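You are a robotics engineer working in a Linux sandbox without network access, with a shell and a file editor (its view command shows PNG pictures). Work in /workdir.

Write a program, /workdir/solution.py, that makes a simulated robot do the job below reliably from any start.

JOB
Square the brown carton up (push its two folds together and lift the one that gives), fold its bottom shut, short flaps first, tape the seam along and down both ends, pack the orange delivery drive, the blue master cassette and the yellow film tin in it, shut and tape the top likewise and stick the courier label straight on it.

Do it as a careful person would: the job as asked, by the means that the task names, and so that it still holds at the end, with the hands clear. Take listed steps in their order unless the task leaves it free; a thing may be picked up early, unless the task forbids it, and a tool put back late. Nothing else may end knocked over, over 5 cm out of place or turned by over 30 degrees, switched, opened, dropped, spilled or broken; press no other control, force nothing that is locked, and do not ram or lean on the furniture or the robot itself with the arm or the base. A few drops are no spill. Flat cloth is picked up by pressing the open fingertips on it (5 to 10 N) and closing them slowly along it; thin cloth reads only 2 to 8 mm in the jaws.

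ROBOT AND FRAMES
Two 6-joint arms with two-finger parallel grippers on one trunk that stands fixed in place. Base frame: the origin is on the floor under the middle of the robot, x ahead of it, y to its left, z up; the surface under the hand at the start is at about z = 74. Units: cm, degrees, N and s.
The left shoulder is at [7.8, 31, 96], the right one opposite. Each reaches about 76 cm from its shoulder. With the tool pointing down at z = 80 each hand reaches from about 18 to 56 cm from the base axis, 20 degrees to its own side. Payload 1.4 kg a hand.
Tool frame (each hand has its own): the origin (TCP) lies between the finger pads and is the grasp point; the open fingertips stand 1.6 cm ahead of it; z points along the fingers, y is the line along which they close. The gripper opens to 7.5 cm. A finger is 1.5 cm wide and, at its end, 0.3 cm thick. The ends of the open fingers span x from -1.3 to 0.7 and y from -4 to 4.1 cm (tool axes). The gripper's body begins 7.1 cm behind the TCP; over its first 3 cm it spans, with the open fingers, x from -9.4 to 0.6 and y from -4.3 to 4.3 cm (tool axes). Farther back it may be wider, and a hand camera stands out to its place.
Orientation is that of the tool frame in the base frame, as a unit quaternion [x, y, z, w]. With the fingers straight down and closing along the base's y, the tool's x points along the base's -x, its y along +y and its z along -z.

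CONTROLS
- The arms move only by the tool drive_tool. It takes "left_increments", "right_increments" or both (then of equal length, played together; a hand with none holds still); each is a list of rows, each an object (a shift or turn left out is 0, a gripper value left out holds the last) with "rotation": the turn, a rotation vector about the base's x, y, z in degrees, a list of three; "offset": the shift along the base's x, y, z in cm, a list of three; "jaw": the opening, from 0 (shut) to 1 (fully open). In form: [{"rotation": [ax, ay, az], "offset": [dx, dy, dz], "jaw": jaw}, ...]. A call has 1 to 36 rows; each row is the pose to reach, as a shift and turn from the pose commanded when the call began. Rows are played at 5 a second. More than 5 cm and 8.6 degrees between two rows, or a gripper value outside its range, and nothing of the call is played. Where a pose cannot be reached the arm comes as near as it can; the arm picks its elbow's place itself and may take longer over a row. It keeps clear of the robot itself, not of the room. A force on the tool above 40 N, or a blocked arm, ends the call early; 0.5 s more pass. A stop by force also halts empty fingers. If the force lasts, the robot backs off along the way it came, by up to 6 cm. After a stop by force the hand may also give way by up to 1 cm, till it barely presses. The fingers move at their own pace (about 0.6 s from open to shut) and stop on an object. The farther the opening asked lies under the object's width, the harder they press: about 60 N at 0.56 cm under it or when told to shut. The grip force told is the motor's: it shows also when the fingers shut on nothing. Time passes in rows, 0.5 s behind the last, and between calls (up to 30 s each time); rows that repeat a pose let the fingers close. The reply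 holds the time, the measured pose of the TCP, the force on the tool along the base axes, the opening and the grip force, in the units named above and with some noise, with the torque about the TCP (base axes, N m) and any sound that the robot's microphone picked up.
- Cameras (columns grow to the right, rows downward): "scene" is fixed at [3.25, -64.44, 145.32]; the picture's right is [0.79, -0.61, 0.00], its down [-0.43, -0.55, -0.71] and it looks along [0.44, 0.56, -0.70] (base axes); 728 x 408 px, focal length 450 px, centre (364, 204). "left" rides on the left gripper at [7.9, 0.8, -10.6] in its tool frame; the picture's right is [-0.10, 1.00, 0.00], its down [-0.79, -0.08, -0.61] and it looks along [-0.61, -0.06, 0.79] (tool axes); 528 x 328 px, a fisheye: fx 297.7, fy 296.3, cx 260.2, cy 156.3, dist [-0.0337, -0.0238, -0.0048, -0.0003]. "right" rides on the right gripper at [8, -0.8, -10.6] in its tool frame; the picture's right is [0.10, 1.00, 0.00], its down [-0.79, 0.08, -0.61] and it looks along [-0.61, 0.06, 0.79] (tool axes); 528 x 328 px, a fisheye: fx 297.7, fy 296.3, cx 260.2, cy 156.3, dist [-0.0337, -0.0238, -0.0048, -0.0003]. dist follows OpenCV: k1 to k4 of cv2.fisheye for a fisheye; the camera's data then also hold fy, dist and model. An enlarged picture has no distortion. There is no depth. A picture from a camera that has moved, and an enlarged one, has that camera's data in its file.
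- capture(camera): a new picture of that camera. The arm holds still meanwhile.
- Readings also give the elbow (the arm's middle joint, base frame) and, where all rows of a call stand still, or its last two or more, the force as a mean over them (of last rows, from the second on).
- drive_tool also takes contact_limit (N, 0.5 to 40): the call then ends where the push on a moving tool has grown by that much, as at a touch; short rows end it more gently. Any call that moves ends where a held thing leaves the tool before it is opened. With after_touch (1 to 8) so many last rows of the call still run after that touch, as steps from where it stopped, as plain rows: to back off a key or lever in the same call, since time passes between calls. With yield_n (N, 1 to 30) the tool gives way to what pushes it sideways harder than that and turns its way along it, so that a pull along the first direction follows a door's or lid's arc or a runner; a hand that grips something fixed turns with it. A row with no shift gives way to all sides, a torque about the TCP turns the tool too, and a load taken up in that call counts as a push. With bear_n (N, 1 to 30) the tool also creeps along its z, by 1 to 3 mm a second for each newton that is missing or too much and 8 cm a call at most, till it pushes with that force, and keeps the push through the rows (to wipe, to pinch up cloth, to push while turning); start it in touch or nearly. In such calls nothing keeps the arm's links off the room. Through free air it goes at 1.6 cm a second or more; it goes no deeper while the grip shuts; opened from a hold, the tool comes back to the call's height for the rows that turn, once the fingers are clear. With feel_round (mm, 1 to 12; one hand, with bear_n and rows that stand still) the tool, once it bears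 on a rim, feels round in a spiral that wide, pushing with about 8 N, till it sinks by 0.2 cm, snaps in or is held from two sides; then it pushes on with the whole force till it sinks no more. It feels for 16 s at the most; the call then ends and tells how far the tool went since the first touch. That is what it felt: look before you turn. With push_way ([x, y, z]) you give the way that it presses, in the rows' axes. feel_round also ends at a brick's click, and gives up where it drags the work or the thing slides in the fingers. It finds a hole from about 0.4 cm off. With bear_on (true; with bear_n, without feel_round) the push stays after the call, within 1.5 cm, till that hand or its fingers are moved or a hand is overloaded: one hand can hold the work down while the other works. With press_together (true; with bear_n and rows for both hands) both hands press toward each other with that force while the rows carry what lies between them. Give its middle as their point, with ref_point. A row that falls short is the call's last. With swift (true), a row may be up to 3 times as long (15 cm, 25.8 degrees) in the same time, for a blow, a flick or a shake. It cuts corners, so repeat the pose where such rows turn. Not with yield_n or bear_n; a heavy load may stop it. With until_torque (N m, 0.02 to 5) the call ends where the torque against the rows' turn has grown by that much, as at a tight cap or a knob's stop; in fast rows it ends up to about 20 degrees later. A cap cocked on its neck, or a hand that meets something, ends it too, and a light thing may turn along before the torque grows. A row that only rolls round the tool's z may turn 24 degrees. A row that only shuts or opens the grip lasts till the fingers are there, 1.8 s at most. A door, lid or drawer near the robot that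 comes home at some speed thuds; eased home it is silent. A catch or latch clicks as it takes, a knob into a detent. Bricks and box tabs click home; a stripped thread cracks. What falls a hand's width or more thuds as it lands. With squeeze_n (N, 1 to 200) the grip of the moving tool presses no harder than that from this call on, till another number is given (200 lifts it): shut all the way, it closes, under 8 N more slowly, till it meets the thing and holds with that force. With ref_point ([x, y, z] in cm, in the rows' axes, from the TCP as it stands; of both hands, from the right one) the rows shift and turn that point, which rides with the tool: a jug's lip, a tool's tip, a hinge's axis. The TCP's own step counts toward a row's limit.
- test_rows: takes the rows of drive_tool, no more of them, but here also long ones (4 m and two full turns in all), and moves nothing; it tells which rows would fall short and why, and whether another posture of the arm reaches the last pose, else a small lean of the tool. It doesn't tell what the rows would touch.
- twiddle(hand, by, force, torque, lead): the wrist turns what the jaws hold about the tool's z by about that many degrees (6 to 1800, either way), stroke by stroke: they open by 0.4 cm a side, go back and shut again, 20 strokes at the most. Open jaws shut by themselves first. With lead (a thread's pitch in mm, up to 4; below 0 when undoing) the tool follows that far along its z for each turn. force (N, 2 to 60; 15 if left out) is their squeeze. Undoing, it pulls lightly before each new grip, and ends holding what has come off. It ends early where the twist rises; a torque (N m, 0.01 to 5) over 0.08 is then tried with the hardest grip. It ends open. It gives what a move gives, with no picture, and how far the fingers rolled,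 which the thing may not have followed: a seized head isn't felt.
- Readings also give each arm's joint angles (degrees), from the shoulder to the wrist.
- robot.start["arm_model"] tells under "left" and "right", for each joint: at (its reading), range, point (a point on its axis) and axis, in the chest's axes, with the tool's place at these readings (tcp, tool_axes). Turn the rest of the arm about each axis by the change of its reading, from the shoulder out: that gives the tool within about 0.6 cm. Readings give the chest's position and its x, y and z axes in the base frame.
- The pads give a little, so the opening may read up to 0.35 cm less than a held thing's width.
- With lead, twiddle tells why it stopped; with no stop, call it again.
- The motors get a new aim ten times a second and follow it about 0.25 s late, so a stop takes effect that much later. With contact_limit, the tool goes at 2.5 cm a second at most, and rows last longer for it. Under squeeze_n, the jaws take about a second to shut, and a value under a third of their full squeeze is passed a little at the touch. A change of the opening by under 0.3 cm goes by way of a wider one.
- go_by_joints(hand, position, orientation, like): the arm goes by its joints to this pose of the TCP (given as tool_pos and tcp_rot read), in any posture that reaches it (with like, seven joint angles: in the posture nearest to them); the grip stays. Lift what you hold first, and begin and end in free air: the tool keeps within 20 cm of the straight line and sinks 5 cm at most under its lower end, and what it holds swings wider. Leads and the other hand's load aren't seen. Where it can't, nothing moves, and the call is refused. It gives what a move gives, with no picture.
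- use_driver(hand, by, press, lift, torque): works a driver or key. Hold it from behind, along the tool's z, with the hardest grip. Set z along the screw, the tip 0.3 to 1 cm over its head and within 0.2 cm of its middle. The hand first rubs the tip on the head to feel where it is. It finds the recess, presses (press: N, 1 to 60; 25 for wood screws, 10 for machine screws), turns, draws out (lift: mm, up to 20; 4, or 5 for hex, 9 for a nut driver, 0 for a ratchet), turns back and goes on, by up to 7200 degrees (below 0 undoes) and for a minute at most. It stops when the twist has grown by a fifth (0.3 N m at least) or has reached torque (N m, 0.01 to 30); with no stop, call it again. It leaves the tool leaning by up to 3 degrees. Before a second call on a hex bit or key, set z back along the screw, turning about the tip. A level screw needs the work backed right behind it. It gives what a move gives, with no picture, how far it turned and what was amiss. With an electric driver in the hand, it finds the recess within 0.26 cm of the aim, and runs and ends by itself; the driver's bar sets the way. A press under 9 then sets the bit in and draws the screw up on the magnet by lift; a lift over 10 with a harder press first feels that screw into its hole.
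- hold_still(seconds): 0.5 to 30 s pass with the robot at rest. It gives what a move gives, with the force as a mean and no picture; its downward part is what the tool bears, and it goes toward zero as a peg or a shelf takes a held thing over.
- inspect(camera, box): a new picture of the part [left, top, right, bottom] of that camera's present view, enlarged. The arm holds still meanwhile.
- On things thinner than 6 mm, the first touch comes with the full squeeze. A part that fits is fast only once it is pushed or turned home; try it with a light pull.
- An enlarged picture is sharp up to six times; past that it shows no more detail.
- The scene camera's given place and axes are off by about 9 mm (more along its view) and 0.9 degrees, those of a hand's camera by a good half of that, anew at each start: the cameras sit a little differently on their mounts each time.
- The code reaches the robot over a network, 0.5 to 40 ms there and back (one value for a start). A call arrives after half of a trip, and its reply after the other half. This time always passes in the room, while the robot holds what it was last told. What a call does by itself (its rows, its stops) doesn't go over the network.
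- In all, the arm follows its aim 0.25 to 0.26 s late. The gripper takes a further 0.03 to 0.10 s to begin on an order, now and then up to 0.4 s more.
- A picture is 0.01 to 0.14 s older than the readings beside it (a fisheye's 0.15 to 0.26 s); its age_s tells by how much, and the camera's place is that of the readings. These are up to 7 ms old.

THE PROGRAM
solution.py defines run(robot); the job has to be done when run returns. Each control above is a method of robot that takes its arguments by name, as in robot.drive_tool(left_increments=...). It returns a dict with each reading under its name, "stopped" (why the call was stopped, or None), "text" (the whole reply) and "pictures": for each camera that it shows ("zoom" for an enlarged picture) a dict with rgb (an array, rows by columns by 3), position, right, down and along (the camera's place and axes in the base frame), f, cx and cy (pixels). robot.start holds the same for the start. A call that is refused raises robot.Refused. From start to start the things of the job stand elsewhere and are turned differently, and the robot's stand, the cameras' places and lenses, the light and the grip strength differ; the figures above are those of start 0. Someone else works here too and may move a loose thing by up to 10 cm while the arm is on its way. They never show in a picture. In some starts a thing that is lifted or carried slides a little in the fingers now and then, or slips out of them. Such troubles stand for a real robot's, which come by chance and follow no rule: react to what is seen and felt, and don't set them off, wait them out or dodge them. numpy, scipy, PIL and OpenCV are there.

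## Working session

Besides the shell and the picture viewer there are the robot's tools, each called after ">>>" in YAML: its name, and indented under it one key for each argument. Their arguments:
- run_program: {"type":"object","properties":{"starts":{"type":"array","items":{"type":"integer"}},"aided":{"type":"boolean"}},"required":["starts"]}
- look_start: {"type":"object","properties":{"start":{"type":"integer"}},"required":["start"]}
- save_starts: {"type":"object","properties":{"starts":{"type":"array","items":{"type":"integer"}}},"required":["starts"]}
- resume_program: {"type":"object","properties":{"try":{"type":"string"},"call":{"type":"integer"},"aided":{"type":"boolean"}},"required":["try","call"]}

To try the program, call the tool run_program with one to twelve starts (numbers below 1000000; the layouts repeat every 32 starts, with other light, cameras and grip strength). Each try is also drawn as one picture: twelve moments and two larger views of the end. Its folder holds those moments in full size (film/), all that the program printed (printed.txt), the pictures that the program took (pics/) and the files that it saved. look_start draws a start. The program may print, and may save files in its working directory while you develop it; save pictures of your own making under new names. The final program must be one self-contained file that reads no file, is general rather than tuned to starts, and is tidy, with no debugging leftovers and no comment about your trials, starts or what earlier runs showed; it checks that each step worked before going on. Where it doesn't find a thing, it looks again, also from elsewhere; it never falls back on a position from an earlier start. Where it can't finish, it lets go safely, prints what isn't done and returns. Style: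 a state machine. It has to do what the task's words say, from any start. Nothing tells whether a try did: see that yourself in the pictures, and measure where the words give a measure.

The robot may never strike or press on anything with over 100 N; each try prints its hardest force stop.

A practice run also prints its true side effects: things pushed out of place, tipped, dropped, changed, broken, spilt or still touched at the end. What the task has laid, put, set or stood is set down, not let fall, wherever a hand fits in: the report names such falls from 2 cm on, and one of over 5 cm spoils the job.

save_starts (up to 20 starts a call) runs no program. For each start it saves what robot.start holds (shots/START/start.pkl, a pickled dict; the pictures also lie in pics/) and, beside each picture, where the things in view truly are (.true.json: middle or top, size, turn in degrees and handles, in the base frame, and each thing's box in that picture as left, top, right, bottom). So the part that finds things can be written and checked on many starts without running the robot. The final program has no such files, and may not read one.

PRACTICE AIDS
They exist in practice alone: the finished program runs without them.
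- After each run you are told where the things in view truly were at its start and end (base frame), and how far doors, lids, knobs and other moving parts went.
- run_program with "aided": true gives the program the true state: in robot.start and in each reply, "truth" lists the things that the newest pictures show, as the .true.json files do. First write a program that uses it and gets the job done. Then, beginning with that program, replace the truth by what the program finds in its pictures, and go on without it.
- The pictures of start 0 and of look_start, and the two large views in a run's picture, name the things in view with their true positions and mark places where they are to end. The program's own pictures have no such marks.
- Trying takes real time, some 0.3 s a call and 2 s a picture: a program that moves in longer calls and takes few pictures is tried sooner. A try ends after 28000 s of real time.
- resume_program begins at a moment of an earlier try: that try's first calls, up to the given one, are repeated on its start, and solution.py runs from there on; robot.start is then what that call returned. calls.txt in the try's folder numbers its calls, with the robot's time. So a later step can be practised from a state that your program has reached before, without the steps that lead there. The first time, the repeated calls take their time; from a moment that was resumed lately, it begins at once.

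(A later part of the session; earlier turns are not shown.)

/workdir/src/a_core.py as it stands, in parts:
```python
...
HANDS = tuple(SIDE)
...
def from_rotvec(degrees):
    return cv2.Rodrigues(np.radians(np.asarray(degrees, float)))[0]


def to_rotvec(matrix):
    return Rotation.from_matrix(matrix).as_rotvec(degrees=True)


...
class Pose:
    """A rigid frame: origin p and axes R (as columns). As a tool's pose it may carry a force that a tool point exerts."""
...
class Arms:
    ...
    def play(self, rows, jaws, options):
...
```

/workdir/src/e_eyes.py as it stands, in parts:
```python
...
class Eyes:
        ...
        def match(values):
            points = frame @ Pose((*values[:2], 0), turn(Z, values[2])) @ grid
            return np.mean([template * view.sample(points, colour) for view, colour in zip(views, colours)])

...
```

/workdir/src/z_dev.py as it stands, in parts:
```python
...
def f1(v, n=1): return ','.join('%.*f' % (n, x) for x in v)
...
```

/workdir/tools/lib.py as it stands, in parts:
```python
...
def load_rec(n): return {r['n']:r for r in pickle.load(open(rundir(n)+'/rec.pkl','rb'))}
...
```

```bash
cd /workdir && python3 - <<'E'
exec(open('/workdir/tools/play.py').read())
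import re,collections
rec=load_rec((76,39))
for k in (329,585): print([l for l in rec[k]['reply']['text'].split('\n') if not re.match('left_|right_|t:|chest|truth',l)], [x for x in rec[k]['reply'] if not re.match('left_|right_',x)])
def rd(r,h): return Pose(r[h+'_tool_pos'],Rotation.from_quat(r[h+'_tcp_rot']).as_matrix())
def follow(rec,k0,n):
    S={h:rd(rec[k0]['reply'],h) for h in HANDS}
    for k in range(k0+1,k0+n):
        r=rec[k]
        if r['name']!='drive_tool': continue
        o=[]
        for h in HANDS:
            rows=r['args'].get(h+'_increments')
            if rows: S[h]=Pose(S[h].p+rows[-1]['offset'],from_rotvec(rows[-1]['rotation'])@S[h].R)
            p=rd(r['reply'],h); o.append('%s%s %s %s F%.0f'%(h[0],'*' if rows else ' ',f1(p.p-S[h].p),f1(to_rotvec(p.R@S[h].R.T),0),np.linalg.norm(r['reply'][h+'_force'])))
        print(k,*o)
follow(rec,585,24); print(); follow(rec,329,10)
c=collections.Counter()
for st in (32,33,37,38,41,43,66,67):
    for r in load_rec((76,st)).values(): c[r['reply'].get('heard')]+=1
print(c)
E
grep lag runs/076_*/shares.txt | awk '{printf "%s ", $3; if (NR%10==0) print ""}' | head -14
```

```text
["right hand out of reach, approached as far as the arm can: row 1 (row 1: the arm can't take that pose from this posture; short by 0.0 cm and 3.0 degrees)", "right joints allow a turn about the tool's z of: [10.0, -220.0]"] ['stopped', 'text', 't', 'right hand out of reach, approached as far as the arm can', "right joints allow a turn about the tool's z of", 'chest position', 'chest axes', 'truth', 'pictures']
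["right hand out of reach, approached as far as the arm can: row 3 (row 3: the arm would meet the robot's body; short by 0.3 cm and 1.0 degrees)", "right joints allow a turn about the tool's z of: [150.0, 0.0]"] ['stopped', 'text', 't', 'right hand out of reach, approached as far as the arm can', "right joints allow a turn about the tool's z of", 'chest position', 'chest axes', 'truth', 'pictures']
586 l  0.0,-0.0,0.0 0,0,0 F20 r* 0.3,-0.2,-0.1 -0,-1,-1 F6
587 l* -0.3,-0.4,0.4 -1,1,-1 F21 r  0.3,-0.1,-0.1 -0,-1,-1 F6
588 l* -0.8,0.7,-3.4 3,1,-0 F11 r  0.3,-0.1,-0.1 -0,-1,-1 F4
589 l* -3.3,3.4,-7.0 11,7,0 F4 r  0.3,-0.1,-0.1 -0,-1,-1 F5
590 l* -4.4,4.8,-8.6 15,10,0 F2 r  0.3,-0.1,-0.1 -0,-1,-1 F5
591 l* -4.4,4.9,-8.7 16,10,1 F1 r  0.3,-0.1,-0.1 -0,-1,-1 F4
592 l* -4.3,4.9,-8.6 16,10,1 F1 r  0.3,-0.1,-0.1 -0,-1,-1 F4
593 l* -4.1,4.9,-8.3 8,15,8 F3 r  0.3,-0.1,-0.1 -0,-1,-1 F4
594 l  -4.1,4.9,-8.3 8,15,8 F2 r* 0.2,-0.7,-0.3 -4,8,-2 F8
595 l  -4.1,4.9,-8.3 8,15,8 F1 r* -0.3,-0.6,-0.1 1,7,2 F3
596 l  -4.1,4.9,-8.3 8,15,8 F1 r* -0.3,-0.5,0.1 1,6,2 F4
597 l  -4.1,4.9,-8.3 8,15,8 F1 r* 0.5,-0.5,1.4 2,3,2 F3
598 l  -4.1,4.9,-8.3 8,15,8 F2 r* 0.5,-0.5,1.6 2,3,2 F1
599 l  -4.1,4.9,-8.4 8,15,8 F1 r* 0.4,-0.2,1.3 3,3,2 F3
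600 l  -4.1,4.9,-8.4 8,15,8 F1 r* 0.8,-0.2,1.9 -3,1,-2 F4
601 l* -4.2,4.9,-8.1 16,5,7 F2 r  0.7,-0.2,1.9 -4,1,-2 F2
602 l  -4.2,4.9,-8.1 16,5,7 F1 r* 0.6,-0.2,1.9 -4,-1,-2 F1
608 l* -3.9,5.2,-8.3 17,-3,8 F5 r  0.6,-0.2,1.9 -4,-1,-2 F1

330 l  -0.0,0.0,0.0 0,0,0 F2 r* -0.6,0.4,-0.7 -0,-0,0 F1
331 l  -0.0,0.0,0.0 0,0,0 F1 r* -0.6,0.3,-1.3 -0,0,-0 F3
332 l  -0.0,0.0,0.0 0,0,0 F1 r* -0.9,0.3,-1.4 0,0,-0 F1
333 l  -0.0,0.0,0.0 0,0,0 F1 r* -0.9,0.3,-1.5 0,1,-0 F1
334 l  -0.0,0.0,0.0 0,0,0 F1 r* -0.7,0.5,-1.4 0,1,-0 F3
335 l  -0.0,0.0,0.0 0,0,0 F1 r* -0.8,0.4,-1.5 0,1,-0 F1
336 l* -0.0,-0.0,0.1 -0,-0,-0 F1 r  -0.7,0.4,-1.5 0,1,-0 F1
337 l* -0.2,-0.1,-0.0 0,0,-0 F1 r  -0.7,0.4,-1.4 0,1,-0 F1
338 l* -0.3,-0.1,0.4 -0,0,-0 F1 r  -0.7,0.4,-1.4 0,1,-0 F1
Counter({None: 4673, 'rip': 253, 'snap': 17, 'rip, snap, rip': 3, 'snap, rip': 3, 'rip, rip': 1})
0.8 1.4 1.5 0.4 0.5 0.4 1.1 1.1 0.3 0.3 
0.8 1.1 1.6 0.6 1.0 0.7 1.3 1.4 0.8 1.0 
1.0 1.3 1.6 0.3 0.3 0.4 2.7 1.1 0.4 0.4 
2.4 1.3 0.9 0.8 1.8 0.7 0.6 0.5 2.3 1.4 
0.6 0.6 1.1 0.9 1.7 0.6 0.5 3.5 3.4 2.0 
0.6 2.1 1.5 0.5 0.6 0.9 0.6 1.8 0.7 0.6 
0.3 2.4 1.5 0.5 0.4 3.6 4.0 0.8 1.7 1.6 
0.5 0.2 0.6 2.6 1.8 0.5 0.4 0.9 0.8 2.2 
0.5 0.7 0.5 1.3 1.4 0.7 0.8 0.9 1.0 1.6 
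0.6 0.7 0.5 2.1 1.2 0.6 0.7 1.0 1.3 2.1 
0.5 0.8 0.5 1.5 1.1 0.6 0.7 0.8 1.0 1.6 
0.4 0.7 0.4 0.9 1.8 0.4 0.4 
```

```bash
cd /workdir && ls src tools exp && wc src/* && cat src/a*.py src/b*.py src/c*.py
```

```text
exp:
a1.py
a2.py
p1.py
p2.py
r1.py
r2.py
r3.py
r4.py
r5.py
s1.py
tp.py
v1.py
x.py

src:
a_core.py
b_things.py
c_pilot.py
d_camera.py
e_eyes.py
f_job.py
z_dev.py

tools:
build.py
cl.py
dr.py
ed.py
evalbox.py
kin.py
last.sh
layouts.json
lib.py
logs.sh
mont.py
ne.py
plan.py
play.py
pp.py
replica.py
rrun.py
su.py
tp.py
tv.py
   289   1549  12899 src/a_core.py
   147    869   6545 src/b_things.py
   164   1100   9350 src/c_pilot.py
   213   1452  12636 src/d_camera.py
   231   1660  14397 src/e_eyes.py
   884   5234  45865 src/f_job.py
   214   1645  12733 src/z_dev.py
  2142  13509 114425 total
import collections
import itertools
import math

import cv2
import numpy as np
from scipy.spatial import ConvexHull
from scipy.spatial.transform import Rotation

# ---------------------------------------------------------------- geometry

X, Y, Z = np.eye(3)
NOTHING = np.zeros(3)
DOWN = np.diag([-1.0, 1.0, -1.0])
TIP = np.array([-0.3, 0.0, 1.6])  # the end of the shut fingers, in the tool frame
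SIDE = {"left": 1, "right": -1}
HANDS = tuple(SIDE)
OTHER = {"left": "right", "right": "left"}
TABLE = 74.0
OPENING = 7.5


class Trouble(Exception):
    """A step did not do what it was meant to do."""


def vec(*values):
    return np.array(values, float)


def unit(v):
    return np.asarray(v, float) / np.linalg.norm(v)


def spoke(degrees):
    """The level unit vector with that heading: cosine, sine, 0."""
    return vec(math.cos(math.radians(degrees)), math.sin(math.radians(degrees)), 0)


def heading(v):
    return math.degrees(math.atan2(v[1], v[0]))


def wrap(degrees, period=360.0):
    return (degrees + period / 2) % period - period / 2


def from_rotvec(degrees):
    return cv2.Rodrigues(np.radians(np.asarray(degrees, float)))[0]


def to_rotvec(matrix):
    return Rotation.from_matrix(matrix).as_rotvec(degrees=True)


def turn(axis, degrees):
    return from_rotvec(axis * degrees)


class Pose:
    """A rigid frame: origin p and axes R (as columns). As a tool's pose it may carry a force that a tool point exerts."""

    def __init__(self, p=NOTHING, R=np.eye(3), force=NOTHING, point=NOTHING):
        self.p, self.R, self.force, self.point = np.array(p, float), np.array(R, float), np.array(force, float), point

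    def __matmul__(self, other):
        if isinstance(other, Pose):
            return Pose(self.p + self.R @ other.p, self.R @ other.R, self.R @ other.force, other.point)
        return np.asarray(other, float) @ self.R.T + self.p

    def inv(self):
        return Pose(-self.R.T @ self.p, self.R.T)

    def shifted(self, offset):
        return Pose(self.p + offset, self.R)

    def toward(self, other, share):
        spin = from_rotvec(share * to_rotvec(other.R @ self.R.T))
        return Pose(self.p + share * (other.p - self.p), spin @ self.R, self.force + share * (other.force - self.force),
                    other.point if other.force.any() else self.point)

    def gap(self, other):
        """Distance and angle to another pose."""
        return vec(np.linalg.norm(other.p - self.p), np.linalg.norm(to_rotvec(other.R @ self.R.T)))


def placing(point, at, axes, force=NOTHING):
    """The pose with these axes whose own `point` lies at `at` and exerts `force` there."""
    return Pose(np.asarray(at, float) - axes @ point, axes, force, point)


def level(x, y, yaw, height=0.0):
    """A frame on the table, or that high over it."""
    return Pose((x, y, TABLE + height), turn(Z, yaw))


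def finger(hand, at, pitch=0.0, tilt=0.0, force=NOTHING, yaw=0.0, roll=0.0):
    """The pose with the fingertips at `at`: pitched to point ahead, and tilted out to the hand's own side."""
    axes = turn(Z, yaw) @ turn(Y, -pitch) @ turn(X, -SIDE[hand] * tilt) @ turn(Z, -SIDE[hand] * roll) @ DOWN
    return placing(TIP, at, axes, force)


def within(frame, *steps):
    """Steps, {hand: Pose}, that are given in a frame, in the base frame."""
    return [{hand: frame @ pose for hand, pose in step.items()} for step in steps]


    """Steps for both hands, from the steps of each."""
    return [{**a, **b} for a, b in zip(left, right)]


def either(hand, at, pitch, tilt, force=NOTHING):
    """A step with the left fingertips at `at`, or for the right hand its mirror image."""
    mirror = vec(1, SIDE[hand], 1)
    return {hand: finger(hand, mirror * at, pitch, tilt, mirror * force)}


# ---------------------------------------------------------------- arms

class ArmModel:
    """Kinematics of one arm in the base frame."""

    USED = [0, 1, 3, 4, 5, 6]
    STIFFNESS = np.radians([8000.0, 8000.0, 8000.0, 1000.0, 1000.0, 1000.0])  # N cm per degree
    SHOULDER, UPPER, FORE, CUFF, WRIST = (2.0, 0.0, 4.09), 26.4, (24.5, 6.0), 7.4, (-4.39, 0.0, -16.62)

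    def __init__(self, model, chest):
        self.at = np.array(model["at"], float)[self.USED]
        self.low, self.high = np.array(model["range"], float)[self.USED].T
        self.high[3] -= 6.0  # the wrist meets the forearm before its stop
        self.points = chest @ np.array(model["point"], float)[self.USED]
        self.axes = np.array([chest.R @ unit(model["axis"][k]) for k in self.USED])
        axes = Rotation.from_matrix(np.array(model["tool_axes"]).T).as_matrix()
        self.tool = chest @ Pose(model["tcp"], axes)
        self.bias = np.zeros(6)  # true joint angles less their readings
        self.seat = Pose()  # takes the arm from where it is said to stand to where it does

    def chain(self, joints):
        """Tool pose, and each joint's point and axis."""
        R, p = self.seat.R, self.seat.p
        points, axes = np.empty((6, 3)), np.empty((6, 3))
        for k, angle in enumerate(np.radians(joints - self.at)):
            points[k], axes[k] = R @ self.points[k] + p, R @ self.axes[k]
            R = R @ cv2.Rodrigues(self.axes[k] * angle)[0]
            p = points[k] - R @ self.points[k]
        return Pose(p, R) @ self.tool, points, axes

    def posture(self, goal):
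        """Joint angles for a pose in closed form, whatever the joints' ranges."""
        goal = self.seat.inv() @ goal
        wrist, base = goal @ self.WRIST, self.points[0]
        swing = heading(wrist - base)
        plane = turn(Z, swing)
        x, _, z = (plane.T @ goal.R).T
        pitch = heading((z[0], -z[2]))
        level = turn(Y, pitch) @ -Z
        roll = heading((level @ x, np.cross(level, x) @ z))
        out, _, up = plane.T @ (wrist - base) - self.SHOULDER - self.CUFF * turn(Y, pitch) @ X
        upper, fore = self.UPPER, math.hypot(*self.FORE)
        bend = math.acos(np.clip((out ** 2 + up ** 2 - upper ** 2 - fore ** 2) / (2 * upper * fore), -1, 0.995))
        lift = heading((up, out)) - heading((upper + fore * math.cos(bend), fore * math.sin(bend)))
        elbow = math.degrees(bend) + heading(self.FORE)
        side, lean = np.sign(self.axes[0, 2]), math.degrees(math.asin(np.clip(z[1], -1, 1)))
        return vec(side * swing, lift, elbow, pitch - lift - elbow + 90, 90 - side * lean, side * roll)

    def solve(self, goal, margin=3.0):
        """Joint angles for a pose, place before turn, and the degrees (1 mm as one) that they miss it by."""
        low, high = self.low + self.bias + margin, self.high + self.bias - margin
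        joints = np.clip(self.posture(goal), low, high)
        for _ in range(30):
            pose, points, axes = self.chain(joints)
            spin = cv2.Rodrigues(goal.R @ pose.R.T)[0].ravel()
            error = np.concatenate([goal.p - pose.p, 3.0 * spin])
            J = np.vstack([np.cross(axes, pose.p - points).T, 3.0 * axes.T])
            push = J.T @ error
            for _ in range(2):
                step = np.degrees(np.linalg.solve(J.T @ J + (0.05 + error @ error) * np.eye(6), push))
                held = ((joints <= low) & (step < 0)) | ((joints >= high) & (step > 0))
                if not held.any():
                    break
                J[:, held], push[held] = 0.0, 0.0
            if np.abs(step).max() < 0.02:
                break
            joints = np.clip(joints + step * min(1.0, 25.0 / np.abs(step).max()), low, high)
        return joints, 10 * np.linalg.norm(error[:3]) + math.degrees(np.linalg.norm(spin))

    def room(self, joints):
        """Degrees left to the nearest joint limit."""
        return min((joints - self.bias - self.low).min(), (self.high + self.bias - joints).min())

    def give(self, joints, point):
        """How far each joint gives way, in degrees for each newton on a tool point."""
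        pose, points, axes = self.chain(joints)
        return np.cross(axes, pose @ point - points) / self.STIFFNESS[:, None]


class Arms:
    """Both arms. A step, {hand: Pose}, tells where the tools are to be; the orders allow for the soft joints."""

    def __init__(self, robot):
        self.robot, self.reading = robot, robot.start
        chest = Pose(robot.start["chest position"], np.array(robot.start["chest axes"]).T)
        self.model = {hand: ArmModel(robot.start["arm_model"][hand], chest) for hand in HANDS}
        self.load = {hand: (0.0, NOTHING) for hand in HANDS}  # weight carried, and where in the tool
        self.aim, self.sent, self.heard = {}, {}, []
        for hand in HANDS:
            self.take_as_read(hand)

    def take_as_read(self, hand):
        self.aim[hand], self.sent[hand] = self.pose(hand), self.read_pose(hand)

    def read_pose(self, hand):
        return Pose(self.reading[hand + "_tool_pos"], Rotation.from_quat(self.reading[hand + "_tcp_rot"]).as_matrix())

    def rest(self):
        self.reading = self.robot.hold_still(seconds=0.5)

    def joints(self, hand):
        return np.array(self.reading[hand + "_joint angles"], float)[ArmModel.USED] + self.model[hand].bias

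    def pose(self, hand):
        return self.model[hand].chain(self.joints(hand))[0]

    def tip(self, hand):
        return self.pose(hand) @ TIP

    def lag(self):
        """How far fingertips are from where they are meant to be."""
        return max(np.linalg.norm(self.tip(hand) - self.aim[hand] @ TIP) for hand in HANDS)

    def width(self, hand):
        return self.reading[hand + "_width"]

    def strained(self, hand, joints, pose):
        """The joint angles to order so that the arm rests at `joints` with its load and the pose's force."""
        model, (weight, centre) = self.model[hand], self.load[hand]
        pushes = ((pose.force, pose.point), (weight * Z, centre))
        return joints + sum(model.give(joints, point) @ force for force, point in pushes if force.any())

    def order(self, hand, pose):
        model = self.model[hand]
        joints = self.strained(hand, model.solve(pose, 4.0)[0], pose)
        if model.room(joints) < 3.0:
            joints = model.solve(model.chain(joints)[0])[0]
        return model.seat.inv() @ model.chain(joints - model.bias)[0]

    def push(self, hand, point=TIP):
        """The force that a tool point exerts, from how far the joints have given way."""
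        model, joints = self.model[hand], self.joints(hand)
        ordered = model.solve(model.seat @ self.sent[hand], -10.0)[0] + model.bias
        return np.linalg.lstsq(model.give(joints, point), ordered - self.strained(hand, joints, Pose()), rcond=None)[0]

    def move(self, *steps, speed=15.0, spin=38.0, jaws=None, dwell=0, **options):
        """Go straight through the steps at cm/s and degrees/s; `jaws` gives openings in cm."""
        jaws = jaws or {}
        path = [{hand: self.aim[hand] for hand in HANDS if any(hand in step for step in (jaws, *steps))}]
        clock = [0.0]
        for step in steps or [{}]:
            pairs = [(path[-1][hand], pose) for hand, pose in step.items()]
            times = [max(*a.gap(b) / (speed, spin), np.linalg.norm(a.force - b.force) / (3 * speed)) for a, b in pairs]
            clock.append(clock[-1] + max(times + [1e-3]))
            path.append({**path[-1], **step})
        rows = [{hand: self.sent[hand] for hand in path[0]}]
        for moment in np.linspace(0, clock[-1], math.ceil(5 * clock[-1]) + 1)[1:]:
            leg, share = divmod(np.interp(moment, clock, np.arange(len(clock))) - 1e-9, 1)
            before, after, last = path[int(leg)], path[int(leg) + 1], rows[-1]
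            row = {hand: self.order(hand, before[hand].toward(after[hand], share)) for hand in last}
            parts = int(np.max([last[hand].gap(row[hand]) / (4.9, 8.4) for hand in last])) + 1
            rows += [{hand: last[hand].toward(row[hand], (k + 1) / parts) for hand in last} for k in range(parts)]
        rows = rows[1:] + rows[-1:] * dwell
        for chunk in np.array_split(rows, math.ceil(len(rows) / 36)):
            self.play(chunk, jaws, options)
        self.aim.update(path[-1])

    def play(self, rows, jaws, options):
        call = {}
        for hand in rows[0]:
            begin = self.sent[hand]
            jaw = {"jaw": float(jaws[hand] / OPENING)} if hand in jaws else {}
            call[hand + "_increments"] = [{"offset": (row[hand].p - begin.p).tolist(),
                                           "rotation": to_rotvec(row[hand].R @ begin.R.T).tolist(), **jaw} for row in rows]
        self.reading = self.robot.drive_tool(**call, **options)
        self.heard.append(str(self.reading.get("heard") or ""))
        self.sent.update(rows[-1])
        if self.reading["stopped"] or "out of reach" in self.reading["text"]:
            for hand in HANDS:
                self.take_as_read(hand)
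            raise Trouble(self.reading["stopped"] or "a pose was out of reach")
# ---------------------------------------------------------------- things

CORNERS = np.array(list(itertools.product((-1.0, 1.0), repeat=3)))


def block(centre, *halves):
    """Corners of a block, from its centre and three half edges."""
    return centre + CORNERS @ np.array(halves, float)


def slab(xs, ys, zs):
    return np.array(list(itertools.product(xs, ys, zs)), float)


def sheet(length, width):
    """A grid of points on a rectangle round the origin."""
    steps = np.linspace(-0.5, 0.5, 60)
    return slab(length * steps, width * steps, [0]).reshape(60, 60, 3)


def drum(x, y, radius, zs):
    return np.array([vec(x, y, z) + radius * spoke(angle) for z in zs for angle in range(0, 360, 15)])


class Thing:
    """A thing on the table, made of convex parts. Its values are x, y, yaw and whatever else shapes it.

    `patches` tells which parts show which colour; a later patch covers an earlier one.
    """

    YAWS = range(0, 180, 6)

    def __init__(self, name, parts, patches):
        self.name, self.own_parts, self.patches, self.values = name, parts, patches, None

    @property
    def frame(self):
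        return level(*self.values[:3])

    def parts(self, values=None):
        frame = self.frame if values is None else level(*values)
        return [frame @ part for part in self.own_parts]

    def variants(self):
        """What the values after x, y and yaw may be."""
        return [self.values[3:]]

    def bounds(self, values=None):
        """The middle and the radius of a ball round the thing."""
        corners = np.vstack(self.parts(values))
        middle = (corners.min(0) + corners.max(0)) / 2
        return middle, np.linalg.norm(corners - middle, axis=1).max()


class Item(Thing):
    """A thing to pack. It lies in the carton `place` cm from the middle and `layer` cm over the floor."""

    def __init__(self, name, colour, size, sticker, place, layer=0.0):
        self.length, self.width, self.height = size
        self.colour, self.place, self.layer, self.round = colour, place, layer, self.length == self.width
        self.radius = self.width / 2 if self.round else math.hypot(self.length, self.width) / 2
        body = drum(0, 0, self.radius, (0, self.height)) if self.round else block(self.height / 2 * Z, *np.diag(size) / 2)
        super().__init__(name, [body, block(self.height * Z, *np.diag([*sticker, 0.05]) / 2)], {colour: [0], "pale": [1]})


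class Gun(Thing):
    """The tape gun, lying on its side: the origin is under the middle of the roll and the handle points along -x."""

    YAWS = range(-180, 180, 6)
    ROLLER, GRIP, MIDDLE, WEIGHT = vec(10.7, -5.85, 2.9), vec(-9.7, -2.55, 2.9), vec(-1.9, -0.85, 2.9), 4.7
    SLIDING_HOLD = Pose(GRIP, turn(Y, -30) @ DOWN)
    TAPING_HOLD = Pose(GRIP, turn(Y, -30) @ turn(Z, 180) @ DOWN)

    def __init__(self):
        roll, hub, roller = drum(0, 0, 5.15, (0.5, 5.3)), drum(0, 0, 3.65, (5.3, 5.5)), drum(*self.ROLLER[:2], 1.25, (0.4, 5.4))
        handle = slab((-18.75, -6.7), (-3.55, -1.55), (1.3, 4.5))
        super().__init__("tape gun", [roll, hub, handle, roller], {"orange": [0], "red": [2, 1]})


class Feeder(Thing):
    """The label feeder: the origin is under the middle of the label, which juts out along -x."""

    YAWS = range(-66, 67, 6)

    def __init__(self):
        body, label = slab((-1.9, 9.2), (-5.7, 5.7), (0, 7.3)), slab((-5, 3.6), (-2.8, 2.8), (7.4, 7.5))
        super().__init__("label feeder", [body, label, slab((-5, 0), (-2.8, 2.8), (0, 7.4))], {"dark": [0], "pale": [1]})


class Carton(Thing):
    """The carton. Its values are x, y, the heading of the long walls and the angle between neighbouring walls.

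    `lying`, it rests on a long wall, whose middle x and y give. Standing, it rests on open flaps or (`floored`) on
    its shut bottom; `short` and `long` then tell how far the upper flaps are folded, from 0 (open) to 90 (shut).
    """

    LENGTH, WIDTH, CARD, FLAP, SHORT_HINGE, LONG_HINGE = 20.0, 13.0, 0.35, 6.65, 4.45, 4.8
    FLAT, AJAR, SLANTED = 2.0, 14.0, 48.0  # between the walls: as it comes, once the creases have given, and sprung back from square
    CREASED, SPRUNG = 28.0, 45.0  # the short flaps once they hold the carton square, and the long ones when let go

    def __init__(self):
        super().__init__("carton", [], {"card": range(9)})
        self.lying, self.floored, self.taped, self.short, self.long = True, False, False, 0, 0

    @property
    def waist(self):
        """Height of the standing walls' middle over the table."""
        return self.LONG_HINGE + (0.3 if self.floored else self.FLAP)

    @property
    def lid(self):
        """Height of the shut long flaps over the table."""
        return self.waist + self.LONG_HINGE + self.CARD / 2

    def variants(self):
        return [[self.FLAT], [self.SLANTED / 2], [self.SLANTED]] if self.lying else super().variants()

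    def parts(self, values=None):
        x, y, yaw, corner = self.values if values is None else values
        across = spoke(180 - corner)
        short, long = across * self.WIDTH / 2, X * self.LENGTH / 2
        frame = (level(x, y, yaw, self.CARD) @ Pose(R=turn(X, 90)) @ Pose(short) if self.lying
                 else level(x, y, yaw, self.waist))
        walls = ((long, short, np.cross(across, Z), self.SHORT_HINGE, self.short), (short, long, Y, self.LONG_HINGE, self.long))
        skin = self.CARD * max(across[1], 0.3)
        plates = [block(NOTHING, long + skin * X, short + skin * across, Z * self.LONG_HINGE)]
        for (middle, half, normal, hinge, upper), side in itertools.product(walls, (1, -1)):
            out = side * normal
            centre = side * middle + out * self.CARD / 2
            for end, angle in ((Z, upper), (-Z, 90 * self.floored)):
                c, s, _ = spoke(angle)
                leaf = (c * end - s * out) * self.FLAP / 2
                plates.append(block(centre + end * hinge + leaf, half - 0.3 * unit(half), leaf,
                                    (c * out + s * end) * self.CARD / 2))
        return list(frame @ np.array(plates))


class Solids:
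    """Convex parts to keep away from."""

    def __init__(self, parts):
        planes = [np.unique(ConvexHull(part).equations.round(3), axis=0) for part in parts] or [[(0, 0, 0, 99.0)]]
        self.firsts = np.cumsum([0] + [len(some) for some in planes[:-1]])
        self.planes = np.vstack(planes)

    def distance(self, points):
        return np.maximum.reduceat(points @ self.planes[:, :3].T + self.planes[:, 3], self.firsts, axis=-1).min(-1)
# ---------------------------------------------------------------- finding poses and ways that keep clear

class Pilot:
    """Rates poses by the room that they leave, picks among plans, and takes the hands through free air."""

    AMPLE = 1.5
    ELBOW = 38.0  # with the elbow bent less than this, the force reading is wild
    # Balls that fill a hand, in the tool frame: x, y, z, radius, and the share of the opening that adds to y.
    HAND = np.array([(x, side * y, z, radius, side * share)
                     for x, y, z, radius, share in ((-0.3, 0.1, 1.1, 0.6, 0.5), (-1.0, 0.2, -1.2, 1.2, 0.5),
                                                    (-2.0, 0.4, -4.2, 1.8, 0.5), (-4.6, 0.4, -3.2, 1.4, 0.5),
                                                    (-8.0, 0.5, -5.6, 1.6, 0.5), (-1.0, 2.8, -8.7, 1.8, 0),
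                                                    (-7.8, 2.8, -8.7, 1.8, 0))
                     for side in (1, -1)]
                    + [(-4.4, 0, -12.5, 3.5, 0), (3.5, 0, -12.2, 1.2, 0), (8.7, 0, -11.6, 2.5, 0)])
    FINGERS = 6  # so many of the balls are the fingers' ends

    def __init__(self, arms, things):
        self.arms, self.things = arms, things
        self.cargo = {hand: np.empty((0, 4)) for hand in HANDS}  # balls round what a hand carries

    def solids(self, *spared):
        return Solids([part for thing in self.things if thing not in spared and thing.values is not None
                       for part in thing.parts()])

    def balls(self, hand, joints, opening, laden=True):
        """Centres and radii of balls round a hand, its cargo, upper arm, wrist and forearm."""
        pose, points, axes = self.arms.model[hand].chain(joints)
        own = np.vstack([self.HAND[:, :4] + np.outer(self.HAND[:, 4], (0, opening, 0, 0))] + [self.cargo[hand]] * laden)
        elbow = points[2] + 6 * unit(np.cross(points[3] - points[2], axes[2]))
        wrist = points[4] + np.outer((-3.5, 2.0), SIDE[hand] * axes[4])
        centres = np.vstack([pose @ own[:, :3], np.linspace(points[1], points[2], 5)[2:], wrist, np.linspace(points[3], elbow, 4)])
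        return centres, np.r_[own[:, 3], 4.5, 4.5, 6.0, 4.0, 4.5, 6.0, 4.0, 4.0, 5.0]

    def busy(self, hand):
        return self.arms.aim[hand].force.any() or len(self.cargo[hand]) > 0

    def margin(self, step, avoid=None, opening=0.0, beside=None):
        """The least room in cm at a step, to joint limits (at five degrees a cm), the robot, the table and solids.

        `beside` holds the balls of hands that stay where they are.
        """
        rooms, shapes = [], dict(beside or {})
        for hand, pose in step.items():
            model = self.arms.model[hand]
            joints = model.posture(pose)
            centres, radii = self.balls(hand, joints, opening)
            short = np.linalg.norm(centres[:2].mean(0) - pose @ self.HAND[:2, :3].mean(0))
            rooms.append((centres[:, 2] - radii)[self.FINGERS:len(self.HAND)].min() - TABLE + 1.0)
            if avoid:
                rooms.append((avoid.distance(centres) - radii).min())
            ordered = self.arms.strained(hand, joints, pose)
            if pose.force.any():
                centres = self.balls(hand, ordered, opening)[0]
            shapes[hand] = (centres, radii)
            trunk = np.linalg.norm(np.maximum(centres[:, ::2] - (14.2, 84.5), 0), axis=1)
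            shoulder = np.linalg.norm(np.maximum(centres - model.points[0], (-99, -99, 4)) - 4 * Z, axis=1) - 5
            pole = np.linalg.norm(centres[:, :2] - (-1.5, 0), axis=1) + 1.5
            rooms += [(np.min([trunk, shoulder, pole], 0) - radii).min() - 1.5,
                      min(model.room(joints) - 3, model.room(ordered) - 3, min(joints[2], ordered[2]) - self.ELBOW) / 5 - short]
        if len(shapes) == 2:
            rooms.append(self.apart(*shapes.values()))
        return min(rooms)

    @staticmethod
    def apart(first, second):
        distances = np.linalg.norm(first[0][:, None] - second[0], axis=-1)
        return (distances - 1.2 * (first[1][:, None] + second[1])).min()

    def choose(self, plan, avoid=None, opening=0.0, **ranges):
        """The values, early in their ranges, with which plan(**values) gives steps with ample room; and that room."""
        best = (-math.inf, None, None)
        beside = {hand: self.balls(hand, self.arms.joints(hand), self.arms.width(hand)) for hand in HANDS if self.busy(hand)}
        for ranks in sorted(itertools.product(*(range(len(values)) for values in ranges.values())), key=sum):
            cost, room = 0.08 * sum(ranks), self.AMPLE
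            if room - cost <= best[0]:
                break
            choice = {name: values[rank] for (name, values), rank in zip(ranges.items(), ranks)}
            for step in plan(**choice):
                room = min(room, self.margin(step, avoid, opening, beside))
                if room - cost <= best[0]:
                    break
            else:
                best = (room - cost, choice, room)
        return best[1:]

    def steps(self, plan, *rooms, **ranges):
        """The steps of the plan with the values that choose() picks."""
        return plan(**self.choose(plan, *rooms, **ranges)[0])

    def pair(self, plan, *rooms, **ranges):
        """Steps for both hands together, each with the values that suit it."""
        return together(*(self.steps(plan, *rooms, hand=[hand], **ranges) for hand in HANDS))

    def way(self, hand, places, goal, opening):
        """Poses from a hand's place to the goal that keep clear of the things and the other arm; and the room lacking."""
        arms, model, other = self.arms, self.arms.model[hand], OTHER[hand]
        begin, avoid = places[hand].shifted(NOTHING), self.solids()
        beside = self.balls(other, arms.model[other].solve(places[other])[0], arms.width(other))

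        def room(pose):
            return self.margin({hand: pose}, avoid, opening, {other: beside})

        def ladder(pose):
            rungs = np.array([model.solve(pose.shifted(3 * k * Z), 6.0 if k else 3.0)[0] for k in range(10)])
            rungs[1:, 2] = np.maximum(rungs[1:, 2], self.ELBOW + 8)
            return rungs

        ends = [(pose.p, room(pose) - 0.3) for pose in (begin, goal)]
        ups, downs, rise = ladder(begin), ladder(goal), round((goal.p[2] - begin.p[2]) / 3)
        routes = []
        for up, down in {(0, 0), (1, 1), (3, 0), (0, 3), *((k + max(rise, 0), k + max(-rise, 0)) for k in (0, 1, 2, 4, 6))}:
            first, last = ups[:up + 1], downs[:down + 1][::-1]
            for shoulder, elbow in ((0, 0), (-15, 0), (-25, 22)):
                middle = (first[-1] + last[0]) / 2 + (0, shoulder, elbow, 0, 0, 0)
                routes.append(np.vstack([first, middle, last]))
        best = (math.inf, None, None)
        for knots in sorted(routes, key=lambda knots: np.abs(np.diff(knots, axis=0)).max(1).sum()):
            legs = np.abs(np.diff(knots, axis=0)).max(1)
            cost, poses = 0.01 * legs.sum(), []
            for joints in np.vstack([np.linspace(a, b, int(leg / 5) + 2)[1:] for a, b, leg in zip(knots, knots[1:], legs)]):
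                if cost >= best[0]:
                    break
                poses.append(model.chain(joints)[0])
                wanted = min(2.0, *(least + 0.3 * np.linalg.norm(poses[-1].p - end) for end, least in ends))
                cost += max(0.0, wanted - room(poses[-1])) ** 2
            if cost < best[0]:
                best = (cost, poses[:-1] + [goal], cost - 0.01 * legs.sum())
        return best[1], best[2] + max(0.0, -self.apart(self.balls(hand, downs[0], opening), beside)) ** 2

    def go(self, step, jaws=None, speed=22.0):
        """Take the hands to a step through free air, one after the other; an idle hand makes way if it has to."""
        arms, jaws = self.arms, jaws or {}
        orders = [list(order) for order in itertools.permutations(step.items())]
        orders += [[(other, self.parked(other)), *order] for order in orders for other in [OTHER[order[0][0]]]
                   if not self.busy(other)]
        best = (math.inf, None)
        for order in orders:
            places, legs, lack = dict(arms.aim), [], 0.0
            for hand, goal in order:
                if hand in jaws or (places[hand].gap(goal) > (0.1, 0.5)).any():
                    poses, lacking = self.way(hand, places, goal, max(arms.width(hand), jaws.get(hand, 0)))
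                    places[hand], lack = goal, lack + lacking
                    legs.append((hand, poses))
            best = min(best, (lack, legs), key=lambda option: option[0])
            if lack < 0.5:
                break
        for hand, poses in best[1]:
            arms.move(*({hand: pose} for pose in poses), speed=speed, spin=41, jaws={hand: jaws[hand]} if hand in jaws else {})

    @staticmethod
    def parked(hand):
        return finger(hand, (34, 36 * SIDE[hand], 95), 15)

    def park(self, *hands):
        self.go({hand: self.parked(hand) for hand in hands or HANDS})

    def outward(self, hand, point):
        """The heading from a hand's shoulder to a point."""
        return heading(point - self.arms.model[hand].points[0])

    def reach(self, hand, points):
        """The level distance from a hand's shoulder to points."""
        return np.linalg.norm((points - self.arms.model[hand].points[0])[..., :2], axis=-1)
```

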